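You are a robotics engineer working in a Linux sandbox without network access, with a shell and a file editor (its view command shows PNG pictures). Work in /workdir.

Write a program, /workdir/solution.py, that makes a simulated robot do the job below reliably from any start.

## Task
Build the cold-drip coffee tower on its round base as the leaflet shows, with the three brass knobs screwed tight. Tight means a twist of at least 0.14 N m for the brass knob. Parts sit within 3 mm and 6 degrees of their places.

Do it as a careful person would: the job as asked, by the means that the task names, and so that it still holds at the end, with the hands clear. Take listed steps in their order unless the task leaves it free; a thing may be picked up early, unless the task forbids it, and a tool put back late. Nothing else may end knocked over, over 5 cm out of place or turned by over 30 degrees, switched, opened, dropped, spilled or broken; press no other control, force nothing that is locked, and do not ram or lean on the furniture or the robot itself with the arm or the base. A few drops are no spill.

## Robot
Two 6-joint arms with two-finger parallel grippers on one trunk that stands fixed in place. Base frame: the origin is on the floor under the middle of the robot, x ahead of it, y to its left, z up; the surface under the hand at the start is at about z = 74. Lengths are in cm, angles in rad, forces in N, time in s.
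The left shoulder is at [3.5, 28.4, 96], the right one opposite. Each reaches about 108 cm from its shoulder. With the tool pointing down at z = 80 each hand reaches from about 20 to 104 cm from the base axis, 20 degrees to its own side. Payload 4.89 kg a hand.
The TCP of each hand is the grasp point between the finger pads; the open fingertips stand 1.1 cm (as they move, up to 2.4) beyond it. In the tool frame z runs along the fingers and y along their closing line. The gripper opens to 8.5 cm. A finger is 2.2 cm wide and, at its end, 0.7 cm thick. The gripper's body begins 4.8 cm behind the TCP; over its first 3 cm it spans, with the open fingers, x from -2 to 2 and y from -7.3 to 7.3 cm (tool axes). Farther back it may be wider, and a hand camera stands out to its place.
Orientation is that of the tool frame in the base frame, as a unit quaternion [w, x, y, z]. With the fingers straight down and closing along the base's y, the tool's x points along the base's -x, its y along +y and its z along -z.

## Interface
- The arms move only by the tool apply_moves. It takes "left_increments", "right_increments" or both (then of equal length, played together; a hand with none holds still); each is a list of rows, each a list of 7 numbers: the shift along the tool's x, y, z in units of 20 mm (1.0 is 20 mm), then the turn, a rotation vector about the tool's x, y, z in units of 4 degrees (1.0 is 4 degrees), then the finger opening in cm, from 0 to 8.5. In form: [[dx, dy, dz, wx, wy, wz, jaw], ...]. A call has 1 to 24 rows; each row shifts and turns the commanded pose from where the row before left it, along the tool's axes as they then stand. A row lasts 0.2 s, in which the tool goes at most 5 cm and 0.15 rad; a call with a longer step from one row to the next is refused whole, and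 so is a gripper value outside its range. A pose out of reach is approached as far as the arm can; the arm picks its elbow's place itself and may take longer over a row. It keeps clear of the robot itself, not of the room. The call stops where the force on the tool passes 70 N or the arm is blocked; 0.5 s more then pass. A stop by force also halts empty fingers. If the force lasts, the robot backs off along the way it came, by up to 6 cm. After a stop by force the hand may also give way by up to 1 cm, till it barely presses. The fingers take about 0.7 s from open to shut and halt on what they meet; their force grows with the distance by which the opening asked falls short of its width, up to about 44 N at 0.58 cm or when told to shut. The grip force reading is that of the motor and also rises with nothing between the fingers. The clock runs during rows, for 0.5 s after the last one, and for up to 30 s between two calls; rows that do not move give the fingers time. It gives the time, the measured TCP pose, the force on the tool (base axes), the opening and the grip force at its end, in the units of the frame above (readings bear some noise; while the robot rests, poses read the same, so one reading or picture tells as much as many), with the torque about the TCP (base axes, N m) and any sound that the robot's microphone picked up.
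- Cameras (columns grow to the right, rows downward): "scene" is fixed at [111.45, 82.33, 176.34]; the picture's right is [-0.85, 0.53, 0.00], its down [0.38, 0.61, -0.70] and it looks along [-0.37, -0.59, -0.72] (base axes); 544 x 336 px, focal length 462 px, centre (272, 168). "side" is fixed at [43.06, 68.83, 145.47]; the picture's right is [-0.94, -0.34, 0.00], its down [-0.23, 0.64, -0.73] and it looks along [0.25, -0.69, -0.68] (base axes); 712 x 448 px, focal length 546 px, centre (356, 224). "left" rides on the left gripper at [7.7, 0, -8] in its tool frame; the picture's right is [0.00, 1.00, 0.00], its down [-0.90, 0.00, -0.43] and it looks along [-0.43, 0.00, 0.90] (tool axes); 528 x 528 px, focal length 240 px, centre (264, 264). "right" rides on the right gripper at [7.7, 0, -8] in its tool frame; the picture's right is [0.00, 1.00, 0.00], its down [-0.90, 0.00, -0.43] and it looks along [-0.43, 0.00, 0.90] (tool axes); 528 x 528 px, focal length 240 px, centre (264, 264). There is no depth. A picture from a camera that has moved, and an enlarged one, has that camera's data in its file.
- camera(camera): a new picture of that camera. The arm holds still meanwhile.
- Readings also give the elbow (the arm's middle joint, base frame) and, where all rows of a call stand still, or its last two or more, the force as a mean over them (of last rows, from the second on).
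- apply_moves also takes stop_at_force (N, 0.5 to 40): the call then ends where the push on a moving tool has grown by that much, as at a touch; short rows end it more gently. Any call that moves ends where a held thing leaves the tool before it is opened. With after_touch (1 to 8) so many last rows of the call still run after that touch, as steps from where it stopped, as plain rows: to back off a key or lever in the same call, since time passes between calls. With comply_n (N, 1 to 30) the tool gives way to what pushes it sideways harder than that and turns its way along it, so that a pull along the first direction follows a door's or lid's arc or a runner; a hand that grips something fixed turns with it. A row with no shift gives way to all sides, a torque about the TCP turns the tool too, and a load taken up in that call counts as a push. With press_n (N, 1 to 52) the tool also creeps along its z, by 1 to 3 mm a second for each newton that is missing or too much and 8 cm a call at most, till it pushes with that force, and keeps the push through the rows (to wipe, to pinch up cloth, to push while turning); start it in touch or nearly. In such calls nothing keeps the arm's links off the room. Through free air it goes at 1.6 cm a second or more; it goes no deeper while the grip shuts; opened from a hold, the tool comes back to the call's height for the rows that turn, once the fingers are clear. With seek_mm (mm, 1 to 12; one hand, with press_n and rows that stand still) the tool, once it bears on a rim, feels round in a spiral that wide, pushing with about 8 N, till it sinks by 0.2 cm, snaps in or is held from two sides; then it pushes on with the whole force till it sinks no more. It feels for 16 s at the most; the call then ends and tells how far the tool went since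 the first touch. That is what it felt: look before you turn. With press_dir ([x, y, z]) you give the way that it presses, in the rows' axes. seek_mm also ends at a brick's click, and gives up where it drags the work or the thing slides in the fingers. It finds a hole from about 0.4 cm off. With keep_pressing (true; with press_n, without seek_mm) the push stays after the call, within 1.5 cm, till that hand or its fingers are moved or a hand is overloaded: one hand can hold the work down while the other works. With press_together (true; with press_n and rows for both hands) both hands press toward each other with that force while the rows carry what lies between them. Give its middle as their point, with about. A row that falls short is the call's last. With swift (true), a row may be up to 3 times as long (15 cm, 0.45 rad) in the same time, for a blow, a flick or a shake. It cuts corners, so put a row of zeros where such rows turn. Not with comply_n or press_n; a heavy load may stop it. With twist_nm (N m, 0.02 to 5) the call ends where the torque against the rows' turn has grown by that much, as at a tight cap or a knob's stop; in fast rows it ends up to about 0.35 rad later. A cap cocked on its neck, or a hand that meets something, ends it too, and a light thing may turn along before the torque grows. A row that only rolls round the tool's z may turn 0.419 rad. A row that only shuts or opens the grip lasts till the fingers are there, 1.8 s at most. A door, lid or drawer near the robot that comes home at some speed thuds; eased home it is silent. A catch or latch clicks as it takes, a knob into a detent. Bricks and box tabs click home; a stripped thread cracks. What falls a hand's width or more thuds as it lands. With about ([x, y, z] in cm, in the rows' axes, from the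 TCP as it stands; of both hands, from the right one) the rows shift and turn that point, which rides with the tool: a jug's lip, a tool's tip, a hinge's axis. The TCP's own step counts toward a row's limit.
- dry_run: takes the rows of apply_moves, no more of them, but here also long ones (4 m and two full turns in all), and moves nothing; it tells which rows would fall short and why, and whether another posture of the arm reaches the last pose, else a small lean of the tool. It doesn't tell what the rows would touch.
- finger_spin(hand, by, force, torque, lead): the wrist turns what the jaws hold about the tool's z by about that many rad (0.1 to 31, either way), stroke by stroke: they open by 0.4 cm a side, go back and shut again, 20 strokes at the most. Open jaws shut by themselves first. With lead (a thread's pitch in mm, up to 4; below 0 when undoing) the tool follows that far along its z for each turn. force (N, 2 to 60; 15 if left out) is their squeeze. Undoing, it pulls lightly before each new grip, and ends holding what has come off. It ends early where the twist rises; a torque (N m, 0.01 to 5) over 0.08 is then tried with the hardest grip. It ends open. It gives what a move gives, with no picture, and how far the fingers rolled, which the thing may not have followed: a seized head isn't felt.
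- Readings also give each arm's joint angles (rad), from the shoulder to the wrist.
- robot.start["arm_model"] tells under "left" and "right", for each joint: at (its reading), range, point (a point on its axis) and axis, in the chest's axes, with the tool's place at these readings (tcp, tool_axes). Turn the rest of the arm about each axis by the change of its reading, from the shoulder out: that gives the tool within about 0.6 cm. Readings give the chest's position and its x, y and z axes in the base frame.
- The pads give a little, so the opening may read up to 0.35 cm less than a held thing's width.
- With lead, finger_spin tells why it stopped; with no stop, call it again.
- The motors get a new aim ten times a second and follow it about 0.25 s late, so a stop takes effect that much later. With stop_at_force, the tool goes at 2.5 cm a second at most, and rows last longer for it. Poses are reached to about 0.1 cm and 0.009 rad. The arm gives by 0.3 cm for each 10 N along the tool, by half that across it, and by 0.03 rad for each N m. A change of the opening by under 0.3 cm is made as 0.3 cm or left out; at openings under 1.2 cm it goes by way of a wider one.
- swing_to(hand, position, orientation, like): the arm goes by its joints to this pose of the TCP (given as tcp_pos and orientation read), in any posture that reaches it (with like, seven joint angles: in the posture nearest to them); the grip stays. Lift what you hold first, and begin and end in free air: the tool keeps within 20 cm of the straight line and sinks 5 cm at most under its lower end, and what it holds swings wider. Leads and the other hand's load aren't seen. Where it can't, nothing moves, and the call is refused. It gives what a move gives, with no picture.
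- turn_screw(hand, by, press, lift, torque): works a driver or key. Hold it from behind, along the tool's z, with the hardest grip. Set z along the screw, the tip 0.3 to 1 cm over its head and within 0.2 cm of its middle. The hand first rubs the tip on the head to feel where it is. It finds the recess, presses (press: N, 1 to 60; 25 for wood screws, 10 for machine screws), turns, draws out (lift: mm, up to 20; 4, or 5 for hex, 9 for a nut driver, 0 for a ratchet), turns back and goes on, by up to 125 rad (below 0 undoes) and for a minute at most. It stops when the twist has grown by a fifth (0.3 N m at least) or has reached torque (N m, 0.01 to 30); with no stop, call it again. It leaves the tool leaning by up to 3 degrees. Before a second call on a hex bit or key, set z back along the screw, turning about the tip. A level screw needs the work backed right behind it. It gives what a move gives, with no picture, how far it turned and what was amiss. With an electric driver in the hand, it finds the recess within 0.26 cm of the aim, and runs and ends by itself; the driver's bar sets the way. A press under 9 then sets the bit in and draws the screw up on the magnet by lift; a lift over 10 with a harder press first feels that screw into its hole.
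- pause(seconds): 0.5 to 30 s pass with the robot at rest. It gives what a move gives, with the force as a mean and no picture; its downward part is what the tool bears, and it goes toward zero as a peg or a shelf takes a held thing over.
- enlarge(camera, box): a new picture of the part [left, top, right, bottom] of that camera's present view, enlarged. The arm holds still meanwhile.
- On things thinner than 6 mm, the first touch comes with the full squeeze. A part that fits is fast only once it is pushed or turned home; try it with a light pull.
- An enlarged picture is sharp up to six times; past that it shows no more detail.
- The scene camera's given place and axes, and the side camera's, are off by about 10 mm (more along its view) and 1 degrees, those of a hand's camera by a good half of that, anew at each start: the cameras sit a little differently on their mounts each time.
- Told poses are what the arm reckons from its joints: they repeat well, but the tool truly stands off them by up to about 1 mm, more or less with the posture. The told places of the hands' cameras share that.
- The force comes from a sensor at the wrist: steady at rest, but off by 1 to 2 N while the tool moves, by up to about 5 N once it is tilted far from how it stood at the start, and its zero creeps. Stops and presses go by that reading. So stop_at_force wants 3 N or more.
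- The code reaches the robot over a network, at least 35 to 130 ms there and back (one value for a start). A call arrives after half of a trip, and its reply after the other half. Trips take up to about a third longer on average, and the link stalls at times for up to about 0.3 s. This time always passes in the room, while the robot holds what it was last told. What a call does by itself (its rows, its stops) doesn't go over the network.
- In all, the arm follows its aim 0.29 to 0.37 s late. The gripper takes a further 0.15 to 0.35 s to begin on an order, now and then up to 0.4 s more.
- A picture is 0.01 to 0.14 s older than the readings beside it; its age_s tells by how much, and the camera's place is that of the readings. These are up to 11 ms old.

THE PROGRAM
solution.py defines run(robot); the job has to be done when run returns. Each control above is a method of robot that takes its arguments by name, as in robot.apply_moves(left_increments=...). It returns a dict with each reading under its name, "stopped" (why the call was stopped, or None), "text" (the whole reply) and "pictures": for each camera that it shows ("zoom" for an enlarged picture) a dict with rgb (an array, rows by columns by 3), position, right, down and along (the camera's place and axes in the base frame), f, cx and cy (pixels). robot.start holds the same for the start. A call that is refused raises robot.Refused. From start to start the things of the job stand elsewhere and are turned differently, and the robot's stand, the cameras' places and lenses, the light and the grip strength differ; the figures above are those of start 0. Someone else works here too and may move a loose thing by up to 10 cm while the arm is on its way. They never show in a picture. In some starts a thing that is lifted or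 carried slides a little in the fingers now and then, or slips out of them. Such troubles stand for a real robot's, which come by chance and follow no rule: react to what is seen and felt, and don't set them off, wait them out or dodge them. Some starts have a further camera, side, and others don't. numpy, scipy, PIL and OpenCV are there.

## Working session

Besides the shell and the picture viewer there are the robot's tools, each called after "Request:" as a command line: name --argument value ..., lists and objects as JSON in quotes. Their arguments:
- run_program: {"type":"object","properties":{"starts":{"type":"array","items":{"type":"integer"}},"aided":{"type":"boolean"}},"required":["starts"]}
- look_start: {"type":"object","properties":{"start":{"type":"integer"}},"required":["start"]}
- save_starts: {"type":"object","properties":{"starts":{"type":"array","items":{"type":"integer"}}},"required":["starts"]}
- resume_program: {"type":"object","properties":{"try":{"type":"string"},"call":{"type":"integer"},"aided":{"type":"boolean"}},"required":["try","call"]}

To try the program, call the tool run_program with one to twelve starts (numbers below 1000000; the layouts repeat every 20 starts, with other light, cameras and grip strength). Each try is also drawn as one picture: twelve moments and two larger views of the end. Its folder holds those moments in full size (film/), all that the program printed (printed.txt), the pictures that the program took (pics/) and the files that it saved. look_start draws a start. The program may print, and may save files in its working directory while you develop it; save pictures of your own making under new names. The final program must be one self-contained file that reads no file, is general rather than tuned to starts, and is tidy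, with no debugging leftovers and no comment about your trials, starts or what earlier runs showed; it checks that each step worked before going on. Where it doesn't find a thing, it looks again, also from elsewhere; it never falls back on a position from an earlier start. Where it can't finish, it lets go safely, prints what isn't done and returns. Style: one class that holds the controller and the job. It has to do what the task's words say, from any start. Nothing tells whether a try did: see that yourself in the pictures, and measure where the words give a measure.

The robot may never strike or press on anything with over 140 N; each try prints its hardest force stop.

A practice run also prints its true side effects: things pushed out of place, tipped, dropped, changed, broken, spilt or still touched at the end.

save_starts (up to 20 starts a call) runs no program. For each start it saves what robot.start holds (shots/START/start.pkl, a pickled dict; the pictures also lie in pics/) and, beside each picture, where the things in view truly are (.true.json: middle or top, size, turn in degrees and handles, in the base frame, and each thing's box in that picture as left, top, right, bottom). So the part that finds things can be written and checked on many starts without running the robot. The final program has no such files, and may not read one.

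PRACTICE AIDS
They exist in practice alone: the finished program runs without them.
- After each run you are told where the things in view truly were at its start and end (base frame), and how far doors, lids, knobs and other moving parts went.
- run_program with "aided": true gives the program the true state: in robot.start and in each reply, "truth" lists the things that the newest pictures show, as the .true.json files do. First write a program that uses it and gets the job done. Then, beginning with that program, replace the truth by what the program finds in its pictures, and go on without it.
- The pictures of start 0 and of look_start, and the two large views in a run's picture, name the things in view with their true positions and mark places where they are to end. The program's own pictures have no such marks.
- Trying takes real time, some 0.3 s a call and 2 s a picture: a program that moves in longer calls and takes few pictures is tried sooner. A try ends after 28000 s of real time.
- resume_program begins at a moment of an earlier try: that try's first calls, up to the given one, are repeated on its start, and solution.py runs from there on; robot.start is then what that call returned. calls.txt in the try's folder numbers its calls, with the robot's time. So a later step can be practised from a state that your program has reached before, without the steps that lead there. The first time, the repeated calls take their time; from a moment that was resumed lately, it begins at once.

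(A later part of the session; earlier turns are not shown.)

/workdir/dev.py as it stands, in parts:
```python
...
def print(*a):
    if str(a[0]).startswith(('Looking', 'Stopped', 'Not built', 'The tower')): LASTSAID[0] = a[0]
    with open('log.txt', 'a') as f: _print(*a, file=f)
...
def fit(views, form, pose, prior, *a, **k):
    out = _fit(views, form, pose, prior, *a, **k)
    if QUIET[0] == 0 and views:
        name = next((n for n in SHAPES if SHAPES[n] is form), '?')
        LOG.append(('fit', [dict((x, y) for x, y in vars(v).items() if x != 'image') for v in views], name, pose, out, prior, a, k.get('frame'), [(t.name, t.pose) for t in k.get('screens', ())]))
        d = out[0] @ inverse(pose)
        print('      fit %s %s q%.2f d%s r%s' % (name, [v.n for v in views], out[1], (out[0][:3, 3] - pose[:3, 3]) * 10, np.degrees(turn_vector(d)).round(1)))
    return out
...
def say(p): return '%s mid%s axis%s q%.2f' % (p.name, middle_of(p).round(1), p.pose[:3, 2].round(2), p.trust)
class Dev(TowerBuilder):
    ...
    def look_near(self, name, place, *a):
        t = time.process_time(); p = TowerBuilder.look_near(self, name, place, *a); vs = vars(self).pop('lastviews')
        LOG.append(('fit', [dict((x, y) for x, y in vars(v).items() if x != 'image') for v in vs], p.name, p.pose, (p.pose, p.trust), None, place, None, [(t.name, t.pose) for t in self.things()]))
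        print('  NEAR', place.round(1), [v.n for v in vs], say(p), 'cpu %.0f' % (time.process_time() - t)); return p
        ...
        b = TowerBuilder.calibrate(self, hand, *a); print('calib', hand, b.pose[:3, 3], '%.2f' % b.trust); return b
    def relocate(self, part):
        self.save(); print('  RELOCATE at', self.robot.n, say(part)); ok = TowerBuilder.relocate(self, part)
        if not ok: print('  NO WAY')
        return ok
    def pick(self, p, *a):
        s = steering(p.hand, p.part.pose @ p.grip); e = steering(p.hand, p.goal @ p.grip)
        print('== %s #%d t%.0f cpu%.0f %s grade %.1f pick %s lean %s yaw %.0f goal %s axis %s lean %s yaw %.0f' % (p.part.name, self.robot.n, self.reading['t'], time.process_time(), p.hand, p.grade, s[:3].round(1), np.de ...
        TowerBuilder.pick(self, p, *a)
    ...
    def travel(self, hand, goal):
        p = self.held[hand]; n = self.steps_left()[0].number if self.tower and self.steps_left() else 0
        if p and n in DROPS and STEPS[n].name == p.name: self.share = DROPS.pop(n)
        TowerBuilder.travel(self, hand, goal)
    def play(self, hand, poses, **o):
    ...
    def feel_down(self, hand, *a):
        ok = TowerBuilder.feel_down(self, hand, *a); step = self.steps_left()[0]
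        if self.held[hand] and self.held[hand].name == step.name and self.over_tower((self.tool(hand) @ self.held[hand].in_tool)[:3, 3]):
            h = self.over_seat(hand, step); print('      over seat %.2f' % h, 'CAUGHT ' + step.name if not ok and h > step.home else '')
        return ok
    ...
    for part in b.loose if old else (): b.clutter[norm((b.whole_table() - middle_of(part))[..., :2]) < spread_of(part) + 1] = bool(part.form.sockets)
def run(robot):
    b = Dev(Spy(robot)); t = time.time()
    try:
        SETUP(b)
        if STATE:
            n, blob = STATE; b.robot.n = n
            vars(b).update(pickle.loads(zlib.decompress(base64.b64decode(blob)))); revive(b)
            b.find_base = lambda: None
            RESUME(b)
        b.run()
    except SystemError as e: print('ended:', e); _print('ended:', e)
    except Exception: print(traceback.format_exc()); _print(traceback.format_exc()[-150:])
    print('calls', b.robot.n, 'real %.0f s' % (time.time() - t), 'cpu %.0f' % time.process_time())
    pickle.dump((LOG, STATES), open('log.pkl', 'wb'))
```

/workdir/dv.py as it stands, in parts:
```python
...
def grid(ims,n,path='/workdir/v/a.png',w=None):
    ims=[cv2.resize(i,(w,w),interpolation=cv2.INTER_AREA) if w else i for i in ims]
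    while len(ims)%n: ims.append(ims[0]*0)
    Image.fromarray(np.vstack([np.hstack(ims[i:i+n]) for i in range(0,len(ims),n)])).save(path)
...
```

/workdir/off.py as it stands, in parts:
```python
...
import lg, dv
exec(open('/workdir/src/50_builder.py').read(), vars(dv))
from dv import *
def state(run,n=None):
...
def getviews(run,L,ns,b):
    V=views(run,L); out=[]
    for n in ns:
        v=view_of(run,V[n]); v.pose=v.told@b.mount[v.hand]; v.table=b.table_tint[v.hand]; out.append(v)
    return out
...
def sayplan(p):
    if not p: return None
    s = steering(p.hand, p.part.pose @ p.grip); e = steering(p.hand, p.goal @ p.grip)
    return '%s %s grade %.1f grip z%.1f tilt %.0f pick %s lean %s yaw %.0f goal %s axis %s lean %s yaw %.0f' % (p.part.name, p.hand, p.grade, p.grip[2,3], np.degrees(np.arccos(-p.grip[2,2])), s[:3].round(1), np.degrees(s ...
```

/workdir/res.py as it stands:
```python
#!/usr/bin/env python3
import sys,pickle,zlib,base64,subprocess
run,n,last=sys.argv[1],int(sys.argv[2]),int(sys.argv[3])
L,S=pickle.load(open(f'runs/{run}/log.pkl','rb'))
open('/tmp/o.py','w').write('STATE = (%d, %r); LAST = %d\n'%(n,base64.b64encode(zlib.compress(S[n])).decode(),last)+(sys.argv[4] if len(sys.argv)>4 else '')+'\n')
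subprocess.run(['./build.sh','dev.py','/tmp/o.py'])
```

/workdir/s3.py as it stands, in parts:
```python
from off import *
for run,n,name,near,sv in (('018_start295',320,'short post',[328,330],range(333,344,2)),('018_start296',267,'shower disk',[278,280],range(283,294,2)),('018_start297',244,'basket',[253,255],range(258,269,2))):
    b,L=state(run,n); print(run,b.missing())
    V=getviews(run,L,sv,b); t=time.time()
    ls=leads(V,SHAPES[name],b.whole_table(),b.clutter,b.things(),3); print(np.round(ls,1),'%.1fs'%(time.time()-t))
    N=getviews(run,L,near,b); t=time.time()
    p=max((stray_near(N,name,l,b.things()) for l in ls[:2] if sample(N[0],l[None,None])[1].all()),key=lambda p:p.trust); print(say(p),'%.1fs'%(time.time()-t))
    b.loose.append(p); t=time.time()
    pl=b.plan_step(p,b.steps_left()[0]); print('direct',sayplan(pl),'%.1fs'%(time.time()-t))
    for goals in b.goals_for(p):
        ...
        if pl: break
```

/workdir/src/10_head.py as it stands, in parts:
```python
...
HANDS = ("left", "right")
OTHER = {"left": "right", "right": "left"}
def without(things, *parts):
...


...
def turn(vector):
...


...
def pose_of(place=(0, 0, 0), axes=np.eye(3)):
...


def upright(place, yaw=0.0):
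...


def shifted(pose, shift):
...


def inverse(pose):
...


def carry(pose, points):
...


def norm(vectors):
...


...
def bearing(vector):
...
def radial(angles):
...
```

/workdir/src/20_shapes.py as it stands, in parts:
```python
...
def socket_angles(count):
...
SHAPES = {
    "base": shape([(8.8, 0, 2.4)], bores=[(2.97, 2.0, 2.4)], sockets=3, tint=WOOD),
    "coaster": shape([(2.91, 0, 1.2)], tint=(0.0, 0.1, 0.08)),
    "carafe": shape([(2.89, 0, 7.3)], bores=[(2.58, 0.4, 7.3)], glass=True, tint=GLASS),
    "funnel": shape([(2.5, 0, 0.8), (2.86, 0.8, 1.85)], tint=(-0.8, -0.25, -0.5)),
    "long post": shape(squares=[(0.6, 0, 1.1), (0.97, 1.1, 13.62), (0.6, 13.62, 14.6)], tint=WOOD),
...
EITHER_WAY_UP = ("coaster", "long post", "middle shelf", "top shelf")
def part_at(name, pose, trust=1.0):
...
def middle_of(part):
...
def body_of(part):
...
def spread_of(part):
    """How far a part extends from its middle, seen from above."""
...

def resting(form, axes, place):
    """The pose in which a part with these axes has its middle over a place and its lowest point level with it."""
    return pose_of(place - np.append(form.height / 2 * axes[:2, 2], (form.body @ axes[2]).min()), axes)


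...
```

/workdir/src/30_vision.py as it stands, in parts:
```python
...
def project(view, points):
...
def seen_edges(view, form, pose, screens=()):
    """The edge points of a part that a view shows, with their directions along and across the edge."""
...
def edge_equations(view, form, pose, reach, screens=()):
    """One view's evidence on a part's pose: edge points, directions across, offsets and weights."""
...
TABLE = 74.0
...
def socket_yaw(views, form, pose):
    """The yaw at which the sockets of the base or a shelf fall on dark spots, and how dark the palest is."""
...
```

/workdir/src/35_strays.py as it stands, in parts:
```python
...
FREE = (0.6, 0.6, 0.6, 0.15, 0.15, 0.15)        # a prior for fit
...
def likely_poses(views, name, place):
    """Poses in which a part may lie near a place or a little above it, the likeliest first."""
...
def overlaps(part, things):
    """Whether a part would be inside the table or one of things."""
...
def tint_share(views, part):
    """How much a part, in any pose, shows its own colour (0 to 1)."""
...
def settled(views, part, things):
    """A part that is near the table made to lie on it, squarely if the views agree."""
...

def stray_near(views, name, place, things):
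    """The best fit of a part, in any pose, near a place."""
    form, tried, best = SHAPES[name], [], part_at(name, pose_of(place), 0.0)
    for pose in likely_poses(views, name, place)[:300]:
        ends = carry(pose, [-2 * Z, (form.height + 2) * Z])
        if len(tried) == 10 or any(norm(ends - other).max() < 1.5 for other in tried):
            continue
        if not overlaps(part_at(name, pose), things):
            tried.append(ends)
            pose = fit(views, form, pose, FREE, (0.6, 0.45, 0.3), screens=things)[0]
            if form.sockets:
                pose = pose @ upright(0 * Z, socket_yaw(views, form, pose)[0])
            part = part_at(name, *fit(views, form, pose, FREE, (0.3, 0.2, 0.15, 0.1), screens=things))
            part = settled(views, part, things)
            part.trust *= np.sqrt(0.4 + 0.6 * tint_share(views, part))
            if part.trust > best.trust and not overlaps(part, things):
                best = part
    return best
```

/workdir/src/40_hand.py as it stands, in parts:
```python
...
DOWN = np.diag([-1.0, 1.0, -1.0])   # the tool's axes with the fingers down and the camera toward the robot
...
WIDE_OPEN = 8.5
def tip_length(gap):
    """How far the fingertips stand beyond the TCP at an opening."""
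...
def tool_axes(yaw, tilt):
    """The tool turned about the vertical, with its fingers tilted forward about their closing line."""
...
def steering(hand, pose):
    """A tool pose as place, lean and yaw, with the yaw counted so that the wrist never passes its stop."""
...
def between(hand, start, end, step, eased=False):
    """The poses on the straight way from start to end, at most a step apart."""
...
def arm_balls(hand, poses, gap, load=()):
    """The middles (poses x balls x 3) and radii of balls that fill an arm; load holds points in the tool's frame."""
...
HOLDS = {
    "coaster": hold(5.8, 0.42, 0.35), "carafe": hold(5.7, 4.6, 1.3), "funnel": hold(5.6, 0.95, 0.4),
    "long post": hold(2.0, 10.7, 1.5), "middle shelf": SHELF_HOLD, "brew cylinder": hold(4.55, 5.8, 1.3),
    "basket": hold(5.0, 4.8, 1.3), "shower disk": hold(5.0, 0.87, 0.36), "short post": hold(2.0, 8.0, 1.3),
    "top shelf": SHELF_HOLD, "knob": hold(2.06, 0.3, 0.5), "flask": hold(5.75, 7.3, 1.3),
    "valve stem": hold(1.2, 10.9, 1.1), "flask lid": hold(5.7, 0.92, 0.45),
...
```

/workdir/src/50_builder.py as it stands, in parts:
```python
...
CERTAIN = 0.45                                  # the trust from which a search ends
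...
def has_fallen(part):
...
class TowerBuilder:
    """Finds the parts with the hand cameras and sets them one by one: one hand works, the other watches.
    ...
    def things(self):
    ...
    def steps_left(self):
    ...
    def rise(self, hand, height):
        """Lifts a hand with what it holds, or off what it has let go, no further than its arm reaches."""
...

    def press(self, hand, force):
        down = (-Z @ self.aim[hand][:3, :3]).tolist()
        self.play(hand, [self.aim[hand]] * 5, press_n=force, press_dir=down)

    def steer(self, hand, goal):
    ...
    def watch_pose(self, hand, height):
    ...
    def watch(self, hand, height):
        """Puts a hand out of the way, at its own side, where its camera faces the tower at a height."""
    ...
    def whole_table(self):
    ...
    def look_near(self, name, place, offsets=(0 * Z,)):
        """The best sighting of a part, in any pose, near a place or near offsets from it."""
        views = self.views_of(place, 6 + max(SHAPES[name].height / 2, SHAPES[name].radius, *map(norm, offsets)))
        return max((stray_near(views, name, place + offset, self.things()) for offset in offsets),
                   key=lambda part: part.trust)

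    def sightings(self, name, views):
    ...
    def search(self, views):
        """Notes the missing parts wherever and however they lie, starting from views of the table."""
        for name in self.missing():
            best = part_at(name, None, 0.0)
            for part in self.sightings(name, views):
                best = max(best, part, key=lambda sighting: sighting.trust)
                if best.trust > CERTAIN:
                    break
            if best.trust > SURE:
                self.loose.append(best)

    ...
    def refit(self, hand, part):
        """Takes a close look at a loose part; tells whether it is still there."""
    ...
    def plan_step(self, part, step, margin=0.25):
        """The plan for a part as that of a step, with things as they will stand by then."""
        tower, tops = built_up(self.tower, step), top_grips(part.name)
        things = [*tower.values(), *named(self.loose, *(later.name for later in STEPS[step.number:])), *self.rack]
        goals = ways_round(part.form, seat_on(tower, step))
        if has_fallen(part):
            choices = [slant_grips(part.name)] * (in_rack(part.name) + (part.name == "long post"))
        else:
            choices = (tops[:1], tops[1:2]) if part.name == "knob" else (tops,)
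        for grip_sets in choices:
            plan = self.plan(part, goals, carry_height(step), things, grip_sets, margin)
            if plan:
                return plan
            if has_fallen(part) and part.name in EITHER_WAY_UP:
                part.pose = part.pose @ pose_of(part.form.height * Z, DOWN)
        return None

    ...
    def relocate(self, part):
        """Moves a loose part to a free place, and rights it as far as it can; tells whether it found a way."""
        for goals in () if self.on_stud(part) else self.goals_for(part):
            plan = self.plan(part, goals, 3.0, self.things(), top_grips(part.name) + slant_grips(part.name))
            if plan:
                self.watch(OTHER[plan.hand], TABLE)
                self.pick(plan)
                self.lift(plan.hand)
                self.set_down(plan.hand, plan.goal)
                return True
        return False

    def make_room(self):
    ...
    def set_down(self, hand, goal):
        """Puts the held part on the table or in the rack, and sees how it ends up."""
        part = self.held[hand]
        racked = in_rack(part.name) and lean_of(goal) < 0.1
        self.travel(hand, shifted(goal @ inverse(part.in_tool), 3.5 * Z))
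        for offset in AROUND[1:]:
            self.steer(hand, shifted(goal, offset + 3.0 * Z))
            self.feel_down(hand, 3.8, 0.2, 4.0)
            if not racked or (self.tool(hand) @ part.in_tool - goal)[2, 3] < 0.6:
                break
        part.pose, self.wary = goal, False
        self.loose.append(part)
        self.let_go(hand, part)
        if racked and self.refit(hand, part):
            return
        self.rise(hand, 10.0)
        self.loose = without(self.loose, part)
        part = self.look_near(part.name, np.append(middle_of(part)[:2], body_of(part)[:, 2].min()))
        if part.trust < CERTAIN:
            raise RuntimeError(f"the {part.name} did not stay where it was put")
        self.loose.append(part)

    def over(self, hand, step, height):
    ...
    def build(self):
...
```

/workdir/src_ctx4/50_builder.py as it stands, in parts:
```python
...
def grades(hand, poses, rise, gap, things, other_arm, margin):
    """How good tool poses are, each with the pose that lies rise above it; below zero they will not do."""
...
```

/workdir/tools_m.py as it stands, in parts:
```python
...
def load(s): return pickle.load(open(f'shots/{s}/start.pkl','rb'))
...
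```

View /workdir/v/a.png

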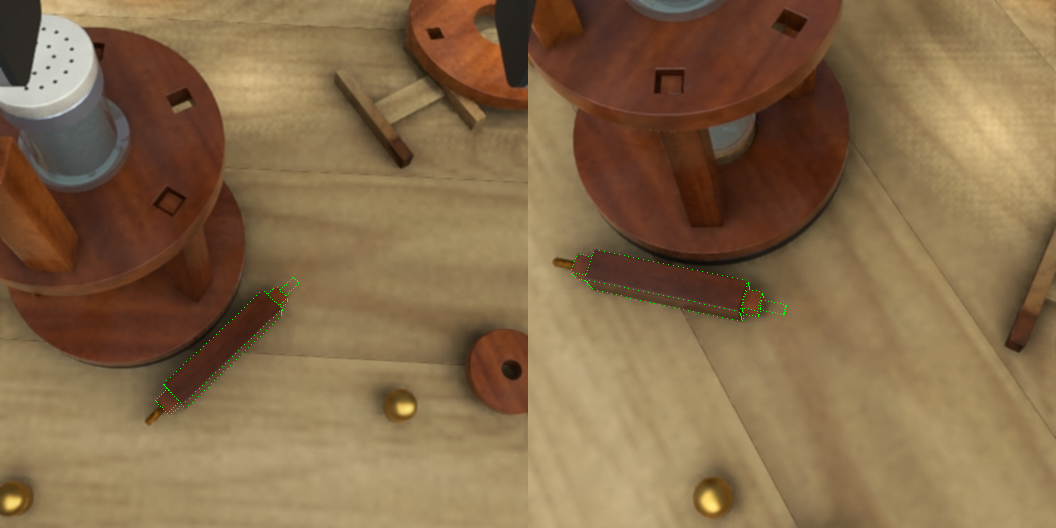

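```bash
cd /workdir && python3 - <<'E'
p='src/35_strays.py'; s=open(p).read()
a=s.index('def stray_near(')
s=s[:a]+'''def refined(views, name, pose, things):
    """A part fitted to views from a rough pose; with no trust if it would be inside something."""
    form = SHAPES[name]
    pose = fit(views, form, pose, FREE, (0.6, 0.45, 0.3), screens=things)[0]
    if form.sockets:
        pose = pose @ upright(0 * Z, socket_yaw(views, form, pose)[0])
    part = settled(views, part_at(name, *fit(views, form, pose, FREE, (0.3, 0.2, 0.15, 0.1), screens=things)), things)
    part.trust *= np.sqrt(0.4 + 0.6 * tint_share(views, part)) * (not overlaps(part, things))
    return part


def stray_near(views, name, place, things):
    """The best fit of a part, in any pose, near a place."""
    tried, fits = [], [part_at(name, pose_of(place), 0.0)]
    for pose in likely_poses(views, name, place)[:300]:
        ends = carry(pose, [-2 * Z, (SHAPES[name].height + 2) * Z])
        if len(tried) < 10 and all(norm(ends - other).max() > 1.5 for other in tried):
            if not overlaps(part_at(name, pose), things):
                tried.append(ends)
                fits.append(refined(views, name, pose, things))
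    if name not in EITHER_WAY_UP:
        fits.append(refined(views, name, end_for_end(surest(fits)), things))
    return surest(fits)
'''
open(p,'w').write(s)
p='src/20_shapes.py'; s=open(p).read()
s=s.replace('''def resting(form''','''def surest(sightings):
    return max(sightings, key=lambda part: part.trust)


def end_for_end(part):
    """The pose of a part turned over about the middle of its longest piece."""
    _, bottom, top = max((*part.form.rounds, *part.form.squares), key=lambda piece: piece[2] - piece[1])
    return part.pose @ pose_of((bottom + top) * Z, turn(np.pi * Y))


def resting(form''')
open(p,'w').write(s)
p='src/50_builder.py'; s=open(p).read()
s=s.replace('''        return max((stray_near(views, name, place + offset, self.things()) for offset in offsets),
                   key=lambda part: part.trust)
''','''        return surest(stray_near(views, name, place + offset, self.things()) for offset in offsets)

    def find_again(self, part):
        """Sees how a loose part lies that has just been moved."""
        self.loose = without(self.loose, part)
        part = self.look_near(part.name, np.append(middle_of(part)[:2], body_of(part)[:, 2].min()))
        if part.trust < CERTAIN:
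            raise RuntimeError(f"the {part.name} did not stay where it was put")
        self.loose.append(part)
''')
s=s.replace("best = max(best, part, key=lambda sighting: sighting.trust)","best = surest((best, part))")
s=s.replace("part.pose = part.pose @ pose_of(part.form.height * Z, DOWN)","part.pose = end_for_end(part)")
s=s.replace('''        if racked and self.refit(hand, part):
            return
        self.rise(hand, 10.0)
        self.loose = without(self.loose, part)
        part = self.look_near(part.name, np.append(middle_of(part)[:2], body_of(part)[:, 2].min()))
        if part.trust < CERTAIN:
            raise RuntimeError(f"the {part.name} did not stay where it was put")
        self.loose.append(part)
''','''        if not (racked and self.refit(hand, part)):
            self.rise(hand, 10.0)
            self.find_again(part)

    def drag(self, part):
        """Draws a lying part into the open under the shut fingertips; tells whether it found a way."""
        plan = has_fallen(part) and self.plan_drag(part)
        if not plan:
            return False
        hand = plan.hand
        self.watch(OTHER[hand], TABLE)
        self.jaw[hand] = 0.0
        self.travel(hand, shifted(plan.tool, 2.0 * Z))
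        self.feel_down(hand, 3.0, 0.2, 4.0)
        self.press(hand, 5.0, between(hand, self.aim[hand], shifted(self.aim[hand], plan.shift), 0.5))
        self.rise(hand, 12.0)
        part.pose = shifted(part.pose, plan.shift)
        self.find_again(part)
        return True
''')
s=s.replace('''    def press(self, hand, force):
        down = (-Z @ self.aim[hand][:3, :3]).tolist()
        self.play(hand, [self.aim[hand]] * 5, press_n=force, press_dir=down)
''','''    def press(self, hand, force, poses=None):
        """Presses down with a hand, where it is or on its way through poses."""
        down = (-Z @ self.aim[hand][:3, :3]).tolist()
        self.play(hand, poses or [self.aim[hand]] * 5, press_n=force, press_dir=down)
''')
s=s.replace('''    def relocate(self, part):''','''    def plan_drag(self, part):
        """Chooses a hand, the pose that puts its fingertips on a lying part, and a clear way to draw that."""
        others, best = without(self.things(), part), Record(grade=-np.inf)
        top, bodies = middle_of(part) + HOLDS[part.name].width / 2 * Z, np.vstack([body_of(thing) for thing in others])
        tools = np.array([pose_of(top, tool_axes(yaw, tilt)) @ pose_of((-1.1 * np.sign(tilt), 0, -tip_length(0)))
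                          for yaw, tilt in product(socket_angles(18), np.arange(-3, 4) / 4)])
        for shift in 10 * radial(bearing(part.pose[:3, 2]) + socket_angles(12 if part.form.squares else 2)):
            end = part_at(part.name, shifted(part.pose, shift))
            if any(overlaps(part_at(part.name, shifted(part.pose, share * shift)), others) for share in np.arange(0.2, 1.1, 0.2)):
                continue
            room = min(cdist(body_of(end)[:, :2], bodies[:, :2]).min(), 6.0)
            room -= 20 * self.clutter[norm((self.whole_table() - middle_of(end))[..., :2]) < spread_of(end)].mean()
            for hand in HANDS:
                watcher = arm_balls(OTHER[hand], self.watch_pose(OTHER[hand], TABLE), WIDE_OPEN)
                marks = room + np.min([grades(hand, pose_of(share * shift) @ tools, 3.0, (0.0, 0.0), others, watcher, 0.25)
                                       for share in np.linspace(0, 1, 4)], 0)
                if marks.max() > best.grade:
                    best = Record(grade=marks.max(), hand=hand, tool=tools[marks.argmax()], shift=shift)
        return best if np.isfinite(best.grade) else None

    def relocate(self, part):''')
s=s.replace('''                self.set_down(plan.hand, plan.goal)
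                return True
        return False
''','''                self.set_down(plan.hand, plan.goal)
                return True
        return self.drag(part)
''')
open(p,'w').write(s)
p='dev.py'; s=open(p).read()
s=s.replace('''    def pick(self, p, *a):''','''    def plan_drag(self, part):
        p = TowerBuilder.plan_drag(self, part)
        if p: print('  DRAG', p.hand, '%.1f' % p.grade, np.degrees(steering(p.hand, p.tool)[3:]).round(), p.shift)
        return p
    def pick(self, p, *a):''')
s=s.replace('''def run(robot):
    b = Dev''','''MANY = {}
def run(robot):
    global STATE, LAST
    if MANY: *STATE, LAST = MANY[min(MANY, key=lambda k: norm(np.subtract(k, [*robot.start['left_tcp_pos'], *robot.start['right_tcp_pos']])))]
    b = Dev''')
open(p,'w').write(s)
open('res.py','w').write('''#!/usr/bin/env python3
# res.py "extra code" RUN CALL LAST [RUN CALL LAST ...]
import sys,pickle,zlib,base64,subprocess
a=sys.argv[2:]; out=''
for run,n,last in zip(a[::3],a[1::3],a[2::3]):
    L,S=pickle.load(open(f'runs/{run}/log.pkl','rb')); n=int(n); r=pickle.loads(S[n])['reading']
    blob=base64.b64encode(zlib.compress(S[n])).decode()
    out+='MANY[%r] = (%d, %r, %s)\\n'%(tuple(map(float,(*r['left_tcp_pos'],*r['right_tcp_pos']))),n,blob,last) if len(a)>3 else 'STATE = (%d, %r); LAST = %s\\n'%(n,blob,last)
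open('/tmp/o.py','w').write(out+sys.argv[1]+'\\n')
subprocess.run(['./build.sh','dev.py','/tmp/o.py'])
''')
E
cat > s4.py <<'E'
from off import *
run='018_start295'; b,L=state(run,320); name='short post'
N=getviews(run,L,[328,330],b)
p=refined(N,name,pickle.load(open('/tmp/p295.pkl','rb')),b.things()); print(say(p))
p=refined(N,name,end_for_end(p),b.things()); print(say(p))
b.loose.append(p); t=time.time()
print(sayplan(b.plan_step(p,b.steps_left()[0])))
d=b.plan_drag(p); print(d.hand,d.grade,steering(d.hand,d.tool),d.shift,time.time()-t)
print(carry(d.tool,[[1.1,0,tip_length(0)],[-1.1,0,tip_length(0)]]))
E
python3 s4.py
```

```text
short post mid[65.8 -7.8 75. ] axis[ 0.66 -0.75 -0.  ] q0.62
short post mid[64.9 -6.7 75. ] axis[-0.66  0.76  0.  ] q0.57
None
right 15.22726759111127 [64.08 -7.04 78.49  0.   -0.75  0.35] [-9.82 -1.9   0.  ] 1.6918294429779053
[[64.87 -6.75 75.97]
 [66.38 -6.2  77.47]]
```

```bash
cd /workdir && cat > s4.py <<'E'
from off import *
run='018_start295'; b,L=state(run,320); name='short post'
N=getviews(run,L,[328,330],b)
p=refined(N,name,pickle.load(open('/tmp/p295.pkl','rb')),b.things()); print(say(p),tint_share(N,p))
q=refined(N,name,end_for_end(p),b.things()); print(say(q),tint_share(N,q))
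ims=[]
for part in (p,q):
  for v in N:
    P,A,o,w=edge_equations(v,part.form,part.pose,0.1,b.things()); m=w*(abs(o)<0.07)
    z=carry(inverse(part.pose),P)[:,2]; print(len(P),m.mean(),'stud',(z>11.58).sum(),m[z>11.58].mean())
    a=cv2.resize(v.rgb,None,fx=3,fy=3,interpolation=cv2.INTER_CUBIC); px=project(v,P)*3
    for (u,t),k in zip(px,m): a[int(t):int(t)+2,int(u):int(u)+2]=(255*(1-k),255*k,0)
    c=px.mean(0).astype(int); a=np.pad(a,((400,400),(400,400),(0,0))); ims.append(a[c[1]+120:c[1]+680,c[0]:c[0]+800][::-1,::-1])
grid(ims,2)
E
python3 s4.py
```

```text
short post mid[65.8 -7.8 75. ] axis[ 0.66 -0.75 -0.  ] q0.62 0.6740202839943956
short post mid[64.9 -6.7 75. ] axis[-0.66  0.76  0.  ] q0.57 0.5253033316330531
212 0.6941616169708914 stud 24 0.012344009699562142
238 0.6710032100833055 stud 35 0.14023964223619198
231 0.6596565510419433 stud 35 0.5014491558163178
230 0.705465671431344 stud 23 0.4577642252758369
```

View /workdir/v/a.png

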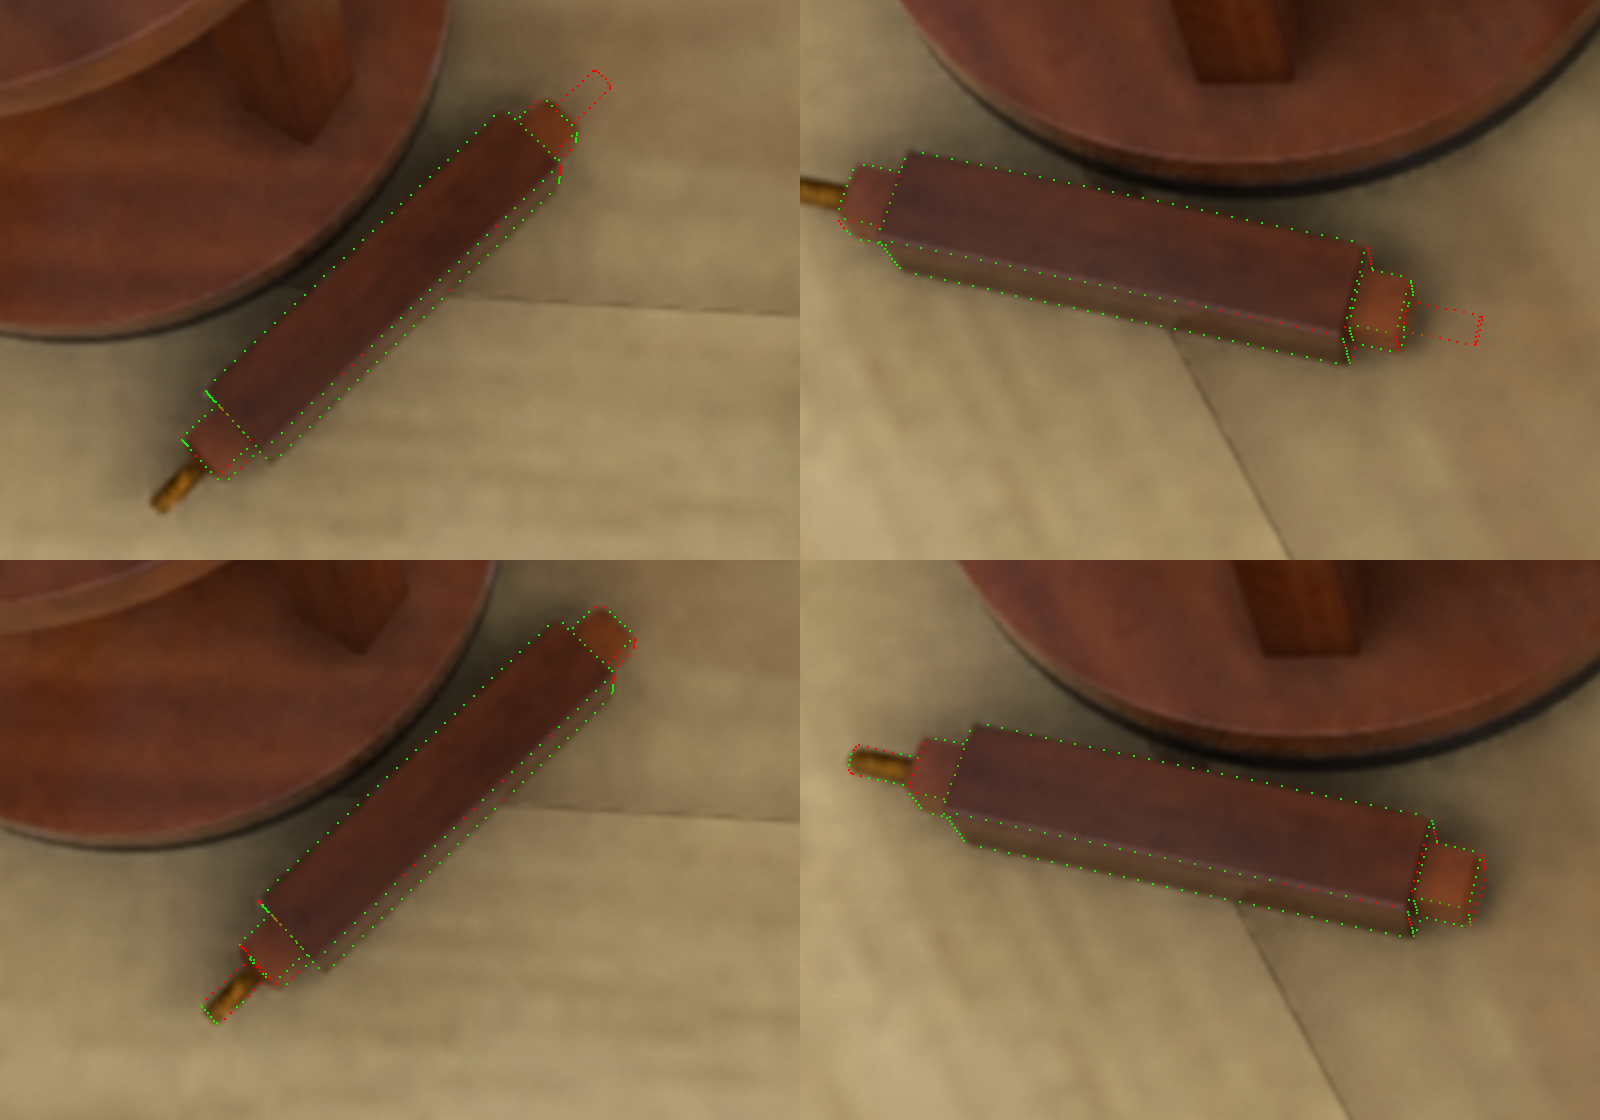

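```bash
cd /workdir && python3 - <<'E'
p='src/35_strays.py'; s=open(p).read()
s=s.replace('''def stray_near(''','''def support_over(views, part, rival, things):
    """How well views show those edges of a part that it would not have in a rival pose."""
    found = []
    for view in views:
        points, _, _, weights = edge_equations(view, part.form, part.pose, 0.12, things)
        apart = cdist(points, seen_edges(view, rival.form, rival.pose, things)[0]).min(1, initial=1.0)
        found.extend(weights[apart > 0.25])
    return sum(found) / (len(found) + 5)


def stray_near(''')
s=s.replace('''    if name not in EITHER_WAY_UP:
        fits.append(refined(views, name, end_for_end(surest(fits)), things))
    return surest(fits)
''','''    best = surest(fits)
    rival = refined(views, name, end_for_end(best), things)
    if rival.trust > 0.8 * best.trust and support_over(views, rival, best, things) > support_over(views, best, rival, things):
        best = rival
    if name in EITHER_WAY_UP and best.pose[2, 2] < 0:
        best.pose = end_for_end(best)
    return best
''')
open(p,'w').write(s)
p='src/20_shapes.py'; s=open(p).read()
s=s.replace("turn(np.pi * Y))","turn(np.pi * X))")
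open(p,'w').write(s)
E
cat > s4.py <<'E'
from off import *
run='018_start295'; b,L=state(run,320); name='short post'
N=getviews(run,L,[328,330],b)
p=refined(N,name,pickle.load(open('/tmp/p295.pkl','rb')),b.things()); 
q=refined(N,name,end_for_end(p),b.things()); print(support_over(N,p,q,b.things()),support_over(N,q,p,b.things()))
E
python3 s4.py; python3 s3.py | grep -v None; ./res.py "def RESUME(b): LASTSAID[0]='resume'; b.take_stock()" 018_start295 320 12 018_start296 267 10 018_start297 244 9
```

```text
0.14820405309595305 0.8695187115416195
018_start295 ['short post']
[[65.2 -8.3 74. ]
 [97.  -2.  74. ]
 [57.  20.2 74. ]] 0.3s
short post mid[64.9 -6.7 75. ] axis[-0.66  0.76  0.  ] q0.58 48.2s
018_start296 ['shower disk']
[[ 61.8 -37.9  74. ]
 [ 36.8  61.6  74. ]
 [ 90.8  43.8  74. ]] 0.9s
shower disk mid[ 61.7 -38.   74.8] axis[ 0. -0. -1.] q0.65 3.2s
 reloc 1728 shower disk right grade 2.1 grip z-0.5 tilt 120 pick [ 62.4 -37.4  76. ] lean [-0. 60.] yaw 40 goal [ 81.2 -43.9  76.2] axis [1.  0.  0.3] lean [  0. -46.] yaw 0 0.1s
018_start297 ['basket']
[[ 58.5 -35.2  74. ]
 [ 72.8 -36.   74. ]
 [ 43.2  48.   74. ]] 1.0s
basket mid[ 59.7 -34.9  76.3] axis[0.98 0.18 0.09] q0.55 15.7s
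 reloc 54 basket right grade 11.3 grip z7.2 tilt 24 pick [ 63.4 -34.1  76.9] lean [-24.  58.] yaw -3 goal [ 73. -52.  74.] axis [0. 0. 1.] lean [  0. -24.] yaw 0 0.0s
built
```

Request:
resume_program --try "018_start295" --call 320

```text
start 295: the program ran to its end; ended at 750 s after 74 calls; force stops 0; side effects: none; picture: runs/019_start295/film.png
truly, at the start (base frame, cm): tower base middle [73.2, -0.4, 75.2], turned -96.0 degrees; long post middle [71.3, 31.3, 83.2], turned -115.0 degrees; long post middle [68.8, 25.8, 83.2], turned -115.0 degrees; long post middle [66.3, 20.4, 83.2], turned -115.0 degrees; short post middle [65.9, 33.8, 82.4], turned -115.0 degrees; short post middle [63.4, 28.3, 82.4], turned -115.0 degrees; short post middle [60.8, 22.9, 82.4], turned -115.0 degrees; middle shelf middle [92.3, 24.3, 75.9], turned -81.0 degrees; top shelf middle [91.6, -32.1, 75.6], turned 131.0 degrees; cork coaster middle [96.1, 4.0, 74.6], turned -108.0 degrees; drip carafe middle [69.6, -16.7, 77.6], turned -175.0 degrees; funnel lid middle [56.9, -2.7, 74.9], turned -116.0 degrees; brew cylinder middle [57.2, -38.1, 78.3], turned 54.0 degrees; coffee basket middle [49.1, -24.8, 77.3], turned -38.0 degrees; shower disk middle [53.2, -50.7, 74.8], turned 11.0 degrees; water flask middle [72.0, -41.2, 79.0], turned 137.0 degrees
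truly, at the end (base frame, cm): tower base middle [73.2, -0.4, 75.2], turned -96.0 degrees; long post middle [70.7, 5.2, 82.6], turned 114.0 degrees; long post middle [69.6, -5.5, 82.6], turned 144.0 degrees; long post middle [79.4, -1.0, 82.6], turned -95.0 degrees; short post middle [67.0, 0.2, 95.7], turned 174.0 degrees; short post middle [75.7, -6.1, 95.7], turned -66.0 degrees; short post middle [60.8, 22.9, 82.4], turned -115.0 degrees; middle shelf middle [73.2, -0.4, 89.6], turned -156.0 degrees; top shelf middle [91.6, -32.1, 75.6], turned 131.0 degrees; cork coaster middle [73.2, -0.4, 76.6], turned -114.0 degrees; drip carafe middle [73.3, -0.3, 80.8], turned 180.0 degrees; funnel lid middle [73.3, -0.3, 84.7], turned -121.0 degrees; brew cylinder middle [73.2, -0.5, 91.0], turned 68.0 degrees; coffee basket middle [73.3, -0.6, 93.1], turned -25.0 degrees; shower disk middle [73.3, -0.6, 96.6], turned 25.0 degrees; water flask middle [72.0, -41.2, 79.0], turned 137.0 degrees
ended: last
```

Request:
resume_program --try "018_start296" --call 267

```text
start 296: the program ran to its end; ended at 578 s after 80 calls; force stops 0; side effects: none; picture: runs/020_start296/film.png
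truly, at the start (base frame, cm): tower base middle [72.9, 12.0, 75.2], turned -81.0 degrees; long post middle [59.6, 41.5, 83.2], turned -81.0 degrees; long post middle [60.5, 35.6, 83.2], turned -81.0 degrees; long post middle [61.4, 29.6, 83.2], turned -81.0 degrees; short post middle [53.7, 40.6, 82.4], turned -81.0 degrees; short post middle [54.6, 34.7, 82.4], turned -81.0 degrees; short post middle [55.5, 28.7, 82.4], turned -81.0 degrees; middle shelf middle [76.4, 40.6, 76.0], turned 134.0 degrees; top shelf middle [90.3, -7.5, 75.9], turned 8.0 degrees; cork coaster middle [86.6, 23.8, 74.6], turned 67.0 degrees; drip carafe middle [73.8, -6.4, 77.6], turned -85.0 degrees; funnel lid middle [63.9, -3.2, 74.9], turned -173.0 degrees; brew cylinder middle [57.3, 14.0, 78.3], turned -165.0 degrees; coffee basket middle [63.2, -15.4, 77.3], turned 107.0 degrees; shower disk middle [70.0, -28.4, 74.8], turned -72.0 degrees; water flask middle [83.9, -31.0, 79.0], turned 140.0 degrees
truly, at the end (base frame, cm): tower base middle [72.9, 12.0, 75.2], turned -81.0 degrees; long post middle [70.7, 6.2, 82.6], turned -111.0 degrees; long post middle [69.0, 16.8, 82.6], turned -51.0 degrees; long post middle [79.0, 12.9, 82.6], turned 9.0 degrees; short post middle [53.7, 40.6, 82.4], turned -81.0 degrees; short post middle [54.6, 34.7, 82.4], turned -81.0 degrees; short post middle [55.5, 28.7, 82.4], turned -81.0 degrees; middle shelf middle [72.9, 12.0, 89.6], turned 99.0 degrees; top shelf middle [90.3, -7.5, 75.9], turned 8.0 degrees; cork coaster middle [72.9, 12.0, 76.6], turned 56.0 degrees; drip carafe middle [72.9, 12.0, 80.8], turned -76.0 degrees; funnel lid middle [72.9, 12.0, 84.7], turned -164.0 degrees; brew cylinder middle [72.9, 11.9, 91.0],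 turned -156.0 degrees; coffee basket middle [72.9, 12.0, 93.1], turned 116.0 degrees; shower disk middle [72.8, 11.9, 96.6], turned -73.0 degrees; water flask middle [83.9, -31.0, 79.0], turned 140.0 degrees
ended: last
```

Request:
resume_program --try "018_start297" --call 244

```text
start 297: the program ran to its end; ended at 546 s after 79 calls; force stops 0; side effects: none; picture: runs/021_start297/film.png
truly, at the start (base frame, cm): tower base middle [68.0, -2.9, 75.2], turned -92.0 degrees; long post middle [58.6, 27.9, 83.2], turned -99.0 degrees; long post middle [57.6, 22.0, 83.2], turned -99.0 degrees; long post middle [56.7, 16.0, 83.2], turned -99.0 degrees; short post middle [52.6, 28.8, 82.4], turned -99.0 degrees; short post middle [51.7, 22.9, 82.4], turned -99.0 degrees; short post middle [50.8, 17.0, 82.4], turned -99.0 degrees; middle shelf middle [83.4, 26.1, 76.1], turned -95.0 degrees; top shelf middle [82.3, -22.7, 76.0], turned 178.0 degrees; cork coaster middle [88.9, 9.0, 74.6], turned -172.0 degrees; drip carafe middle [84.3, -1.3, 77.6], turned -58.0 degrees; funnel lid middle [62.1, -32.3, 74.9], turned 22.0 degrees; brew cylinder middle [62.2, -20.8, 78.3], turned 53.0 degrees; coffee basket middle [52.4, -36.1, 77.3], turned -7.0 degrees; shower disk middle [75.3, -38.0, 74.8], turned -164.0 degrees; water flask middle [53.7, -53.0, 79.0], turned 101.0 degrees
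truly, at the end (base frame, cm): tower base middle [68.0, -2.9, 75.2], turned -92.0 degrees; long post middle [65.1, 2.5, 82.7], turned -152.0 degrees; long post middle [64.7, -8.2, 82.6], turned -122.0 degrees; long post middle [74.2, -3.2, 82.6], turned -2.0 degrees; short post middle [52.6, 28.8, 82.4], turned -99.0 degrees; short post middle [51.7, 22.9, 82.4], turned -99.0 degrees; short post middle [50.8, 17.0, 82.4], turned -99.0 degrees; middle shelf middle [68.0, -3.0, 89.6], turned -92.0 degrees; top shelf middle [82.3, -22.7, 76.0], turned 178.0 degrees; cork coaster middle [67.9, -2.9, 76.6], turned -179.0 degrees; drip carafe middle [68.0, -3.0, 80.8], turned -60.0 degrees; funnel lid middle [68.0, -3.0, 84.7], turned 19.0 degrees; brew cylinder middle [68.0, -2.9, 91.0], turned 51.0 degrees; coffee basket middle [67.9, -2.9, 93.1], turned 26.0 degrees; shower disk middle [75.3, -38.0, 74.8], turned -164.0 degrees; water flask middle [53.7, -53.0, 79.0], turned 101.0 degrees
ended: last
```

```bash
cd /workdir; cut -c1-190 runs/019_start295/log.txt; echo; grep -v "^      " runs/020_start296/log.txt | cut -c1-170;  echo; grep -v "^      " runs/021_start297/log.txt | cut -c1-170; ls -l --time-style=full-iso runs/0{19,20,21}*/log.pkl
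```

```text
STOCK at 320 resume
tower moved [0. 0. 0.]
      joint middle shelf [328, 329] q0.90 d[ 0.2  -1.86 -0.18] r[ 0.  -0.  -0.2] 
      joint brew cylinder [328, 329] q0.77 d[-0.22 -1.37 -0.49] r[ 0.4  0.  -0. ] 0.91
   inspect brew cylinder q0.77 mm[-0.5  -0.2   0.54] lean 0.0 
      joint brew cylinder [330, 331] q0.61 d[-0.   -0.41 -0.05] r[ 0. -0.  0.] 
      joint basket [330, 331] q0.77 d[ 0.12  0.23 -0.27] r[-0.2 -0.  -0. ] 0.78
   inspect basket q0.77 mm[-0.62 -0.38  0.01] lean 0.0 
      joint basket [332, 333] q0.77 d[ 0.15  0.85 -0.3 ] r[-0.  0. -0.] 
      joint shower disk [332, 333] q0.89 d[ 0.28  1.05 -0.36] r[ 0.3 -0.2 -0. ] 0.77
   inspect shower disk q0.89 mm[0.17 0.03 0.78] lean 0.0 
      joint middle shelf [334, 335] q0.89 d[ 0.06  0.44 -0.26] r[ 0. -0.  0.] 
      joint short post [334, 335] q0.87 d[ 0.17 -1.78  0.09] r[-0.3  0.  -0.4] 0.88
   inspect short post q0.87 mm[0.13 0.27 0.58] lean 0.0 
  SEARCH [338, 340, 342, 344, 346, 348] ['short post']
  NEAR [65.2 -8.  74. ] [351, 353, 355] short post mid[64.9 -6.8 75. ] axis[-0.66  0.75 -0.  ] q0.63 cpu 36
  RELOCATE at 355 short post mid[64.9 -6.8 75. ] axis[-0.66  0.75 -0.  ] q0.63
  DRAG right 15.2 [  0. -43.  20.] [-9.82 -1.91  0.  ]
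   #358 apply_ {'stop_at_force': 4.0} z78.55 F[2.4, 0.5, 2.8] gap0.00 stopped in row 13  
   #359 apply_ {'press_n': 5.0} z78.52 F[4.5, 1.5, 5.7] gap0.00  
  NEAR [55.1 -8.7 74. ] [363, 365, 367] short post mid[55.1 -8.6 75. ] axis[-0.77  0.63  0.  ] q0.64 cpu 34
== short post #368 t706 cpu77 right grade 7.1 pick [52.3 -6.3 76.4] lean [-0. 52.] yaw 141 goal [75.8 -6.1 89.3] axis [-0. -0.  1.] lean [  0. -38.] yaw 24
      fit short post [370] q0.93 d[-1.17 -0.03  0.  ] r[-0.  -0.  -0.3]
      fit short post [373] q0.93 d[-0.01 -0.06  0.  ] r[ 0.  0. -0.]
      gap 2.00 F[1.5, 1.4, 0.3]
      joint middle shelf [380, 381] q0.83 d[-0.61  0.41 -0.11] r[0.  0.  0.2] 
      joint short post [380, 381] q0.84 d[-0.01 -0.17 -0.01] r[ 0. -0.  0.] 0.83
         hand short post q0.84 mm[ 0.2 -0.4  0.7] r[ 0.  -0.2 -0. ]
      joint middle shelf [383, 384] q0.80 d[ 0.14 -0.04 -0.22] r[0. 0. 0.] 
      joint short post [383, 384] q0.91 d[1.25 0.26 0.07] r[ 0.3 -0.7  0. ] 0.80
         hand short post q0.91 mm[-0.1 -0.2  0.1] r[ 0.  -0.7 -0. ]
      over seat 0.42 
   #390 apply_ {'stop_at_force': 5.0} z99.56 F[2.2, 0.7, 1.9] gap2.00 stopped in row 7 ( 
      over seat -0.01 
      release over seat -0.01
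      joint middle shelf [393, 394] q0.87 d[-0.37  0.   -0.1 ] r[ 0.   0.  -0.1] 
      joint short post [393, 394] q0.85 d[-0.34  0.41  0.38] r[ 0.1  0.  -0. ] 0.87
   CHECK short post q0.85 mm[-0.38  0.36  0.37] lean 0.0 
ended: last
calls 394 real 337 s cpu 81

STOCK at 267 resume
tower moved [0. 0. 0.]
   inspect brew cylinder q0.72 mm[0.   0.19 0.44] lean 0.0 
   inspect basket q0.84 mm[-0.31  0.11  0.34] lean 0.0 
  SEARCH [282, 284, 286, 288, 290, 292] ['shower disk']
  NEAR [ 61.8 -37.9  74. ] [295, 297, 299] shower disk mid[ 61.8 -38.   74.8] axis[-0.  0. -1.] q0.69 cpu 4
  RELOCATE at 299 shower disk mid[ 61.8 -38.   74.8] axis[-0.  0. -1.] q0.69
== shower disk #300 t495 cpu9 right grade 2.3 pick [ 61.8 -36.9  76.1] lean [ 0. 60.] yaw 87 goal [ 81.2 -43.9  76.2] axis [1.  0.  0.3] lean [ -0. -46.] yaw 0
   #315 apply_ {'stop_at_force': 4.0} z77.24 F[0.8, -0.9, 0.4] gap4.97 stopped in row 17  
  NEAR [ 82.  -43.9  74. ] [321, 323, 325] shower disk mid[ 78.1 -44.3  74.8] axis[0. 0. 1.] q0.93 cpu 4
== shower disk #325 t543 cpu14 right grade 15.9 pick [ 78.1 -44.3  77. ] lean [-0.  0.] yaw 7 goal [72.8 11.9 95.8] axis [0. 0. 1.] lean [0. 0.] yaw 29
   CHECK shower disk q0.93 mm[-0.14 -0.22  0.74] lean 0.0 
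ended: last
calls 347 real 204 s cpu 16

STOCK at 244 resume
tower moved [0. 0. 0.]
   inspect brew cylinder q0.69 mm[-0.13  0.39  0.87] lean 0.0 
  SEARCH [255, 257, 259, 261, 263, 265] ['basket']
  NEAR [ 58.5 -35.2  74. ] [268, 270, 272] basket mid[ 59.8 -34.9  76.2] axis[0.98 0.18 0.11] q0.61 cpu 10
  RELOCATE at 272 basket mid[ 59.8 -34.9  76.2] axis[0.98 0.18 0.11] q0.61
== basket #273 t450 cpu13 right grade 11.6 pick [ 63.4 -34.1  77. ] lean [-24.  56.] yaw -3 goal [ 73. -52.  74.] axis [0. 0. 1.] lean [  0. -24.] yaw 0
   #278 apply_ {'stop_at_force': 6.0} z77.07 F[-1.6, -0.4, 2.5] gap7.20 stopped in row 16  
   #286 apply_ {'stop_at_force': 4.0} z81.29 F[0.7, 0.8, -1.1] gap4.96 stopped in row 18  
  NEAR [ 73. -52.  74.] [292, 294, 296] basket mid[ 73.  -52.   77.3] axis[-0.  0.  1.] q0.71 cpu 8
== basket #297 t504 cpu22 right grade 16.7 pick [ 73.  -52.   80.9] lean [-0. -0.] yaw -0 goal [68.  -3.1 89.8] axis [0. 0. 1.] lean [0. 0.] yaw 18
   #319 apply_ {'stop_at_force': 5.0} z96.68 F[-0.2, 0.7, 0.4] gap4.96 stopped in row 12  
   CHECK basket q0.86 mm[-0.65  0.21 -0.03] lean 0.0 
ended: last
calls 323 real 257 s cpu 25
-rw-r--r-- 1 agent agent 1137501 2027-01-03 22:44:11.102752399 +0000 runs/019_start295/log.pkl
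-rw-r--r-- 1 agent agent 1141722 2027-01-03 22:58:37.205665394 +0000 runs/020_start296/log.pkl
-rw-r--r-- 1 agent agent 1136091 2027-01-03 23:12:28.424020187 +0000 runs/021_start297/log.pkl
```

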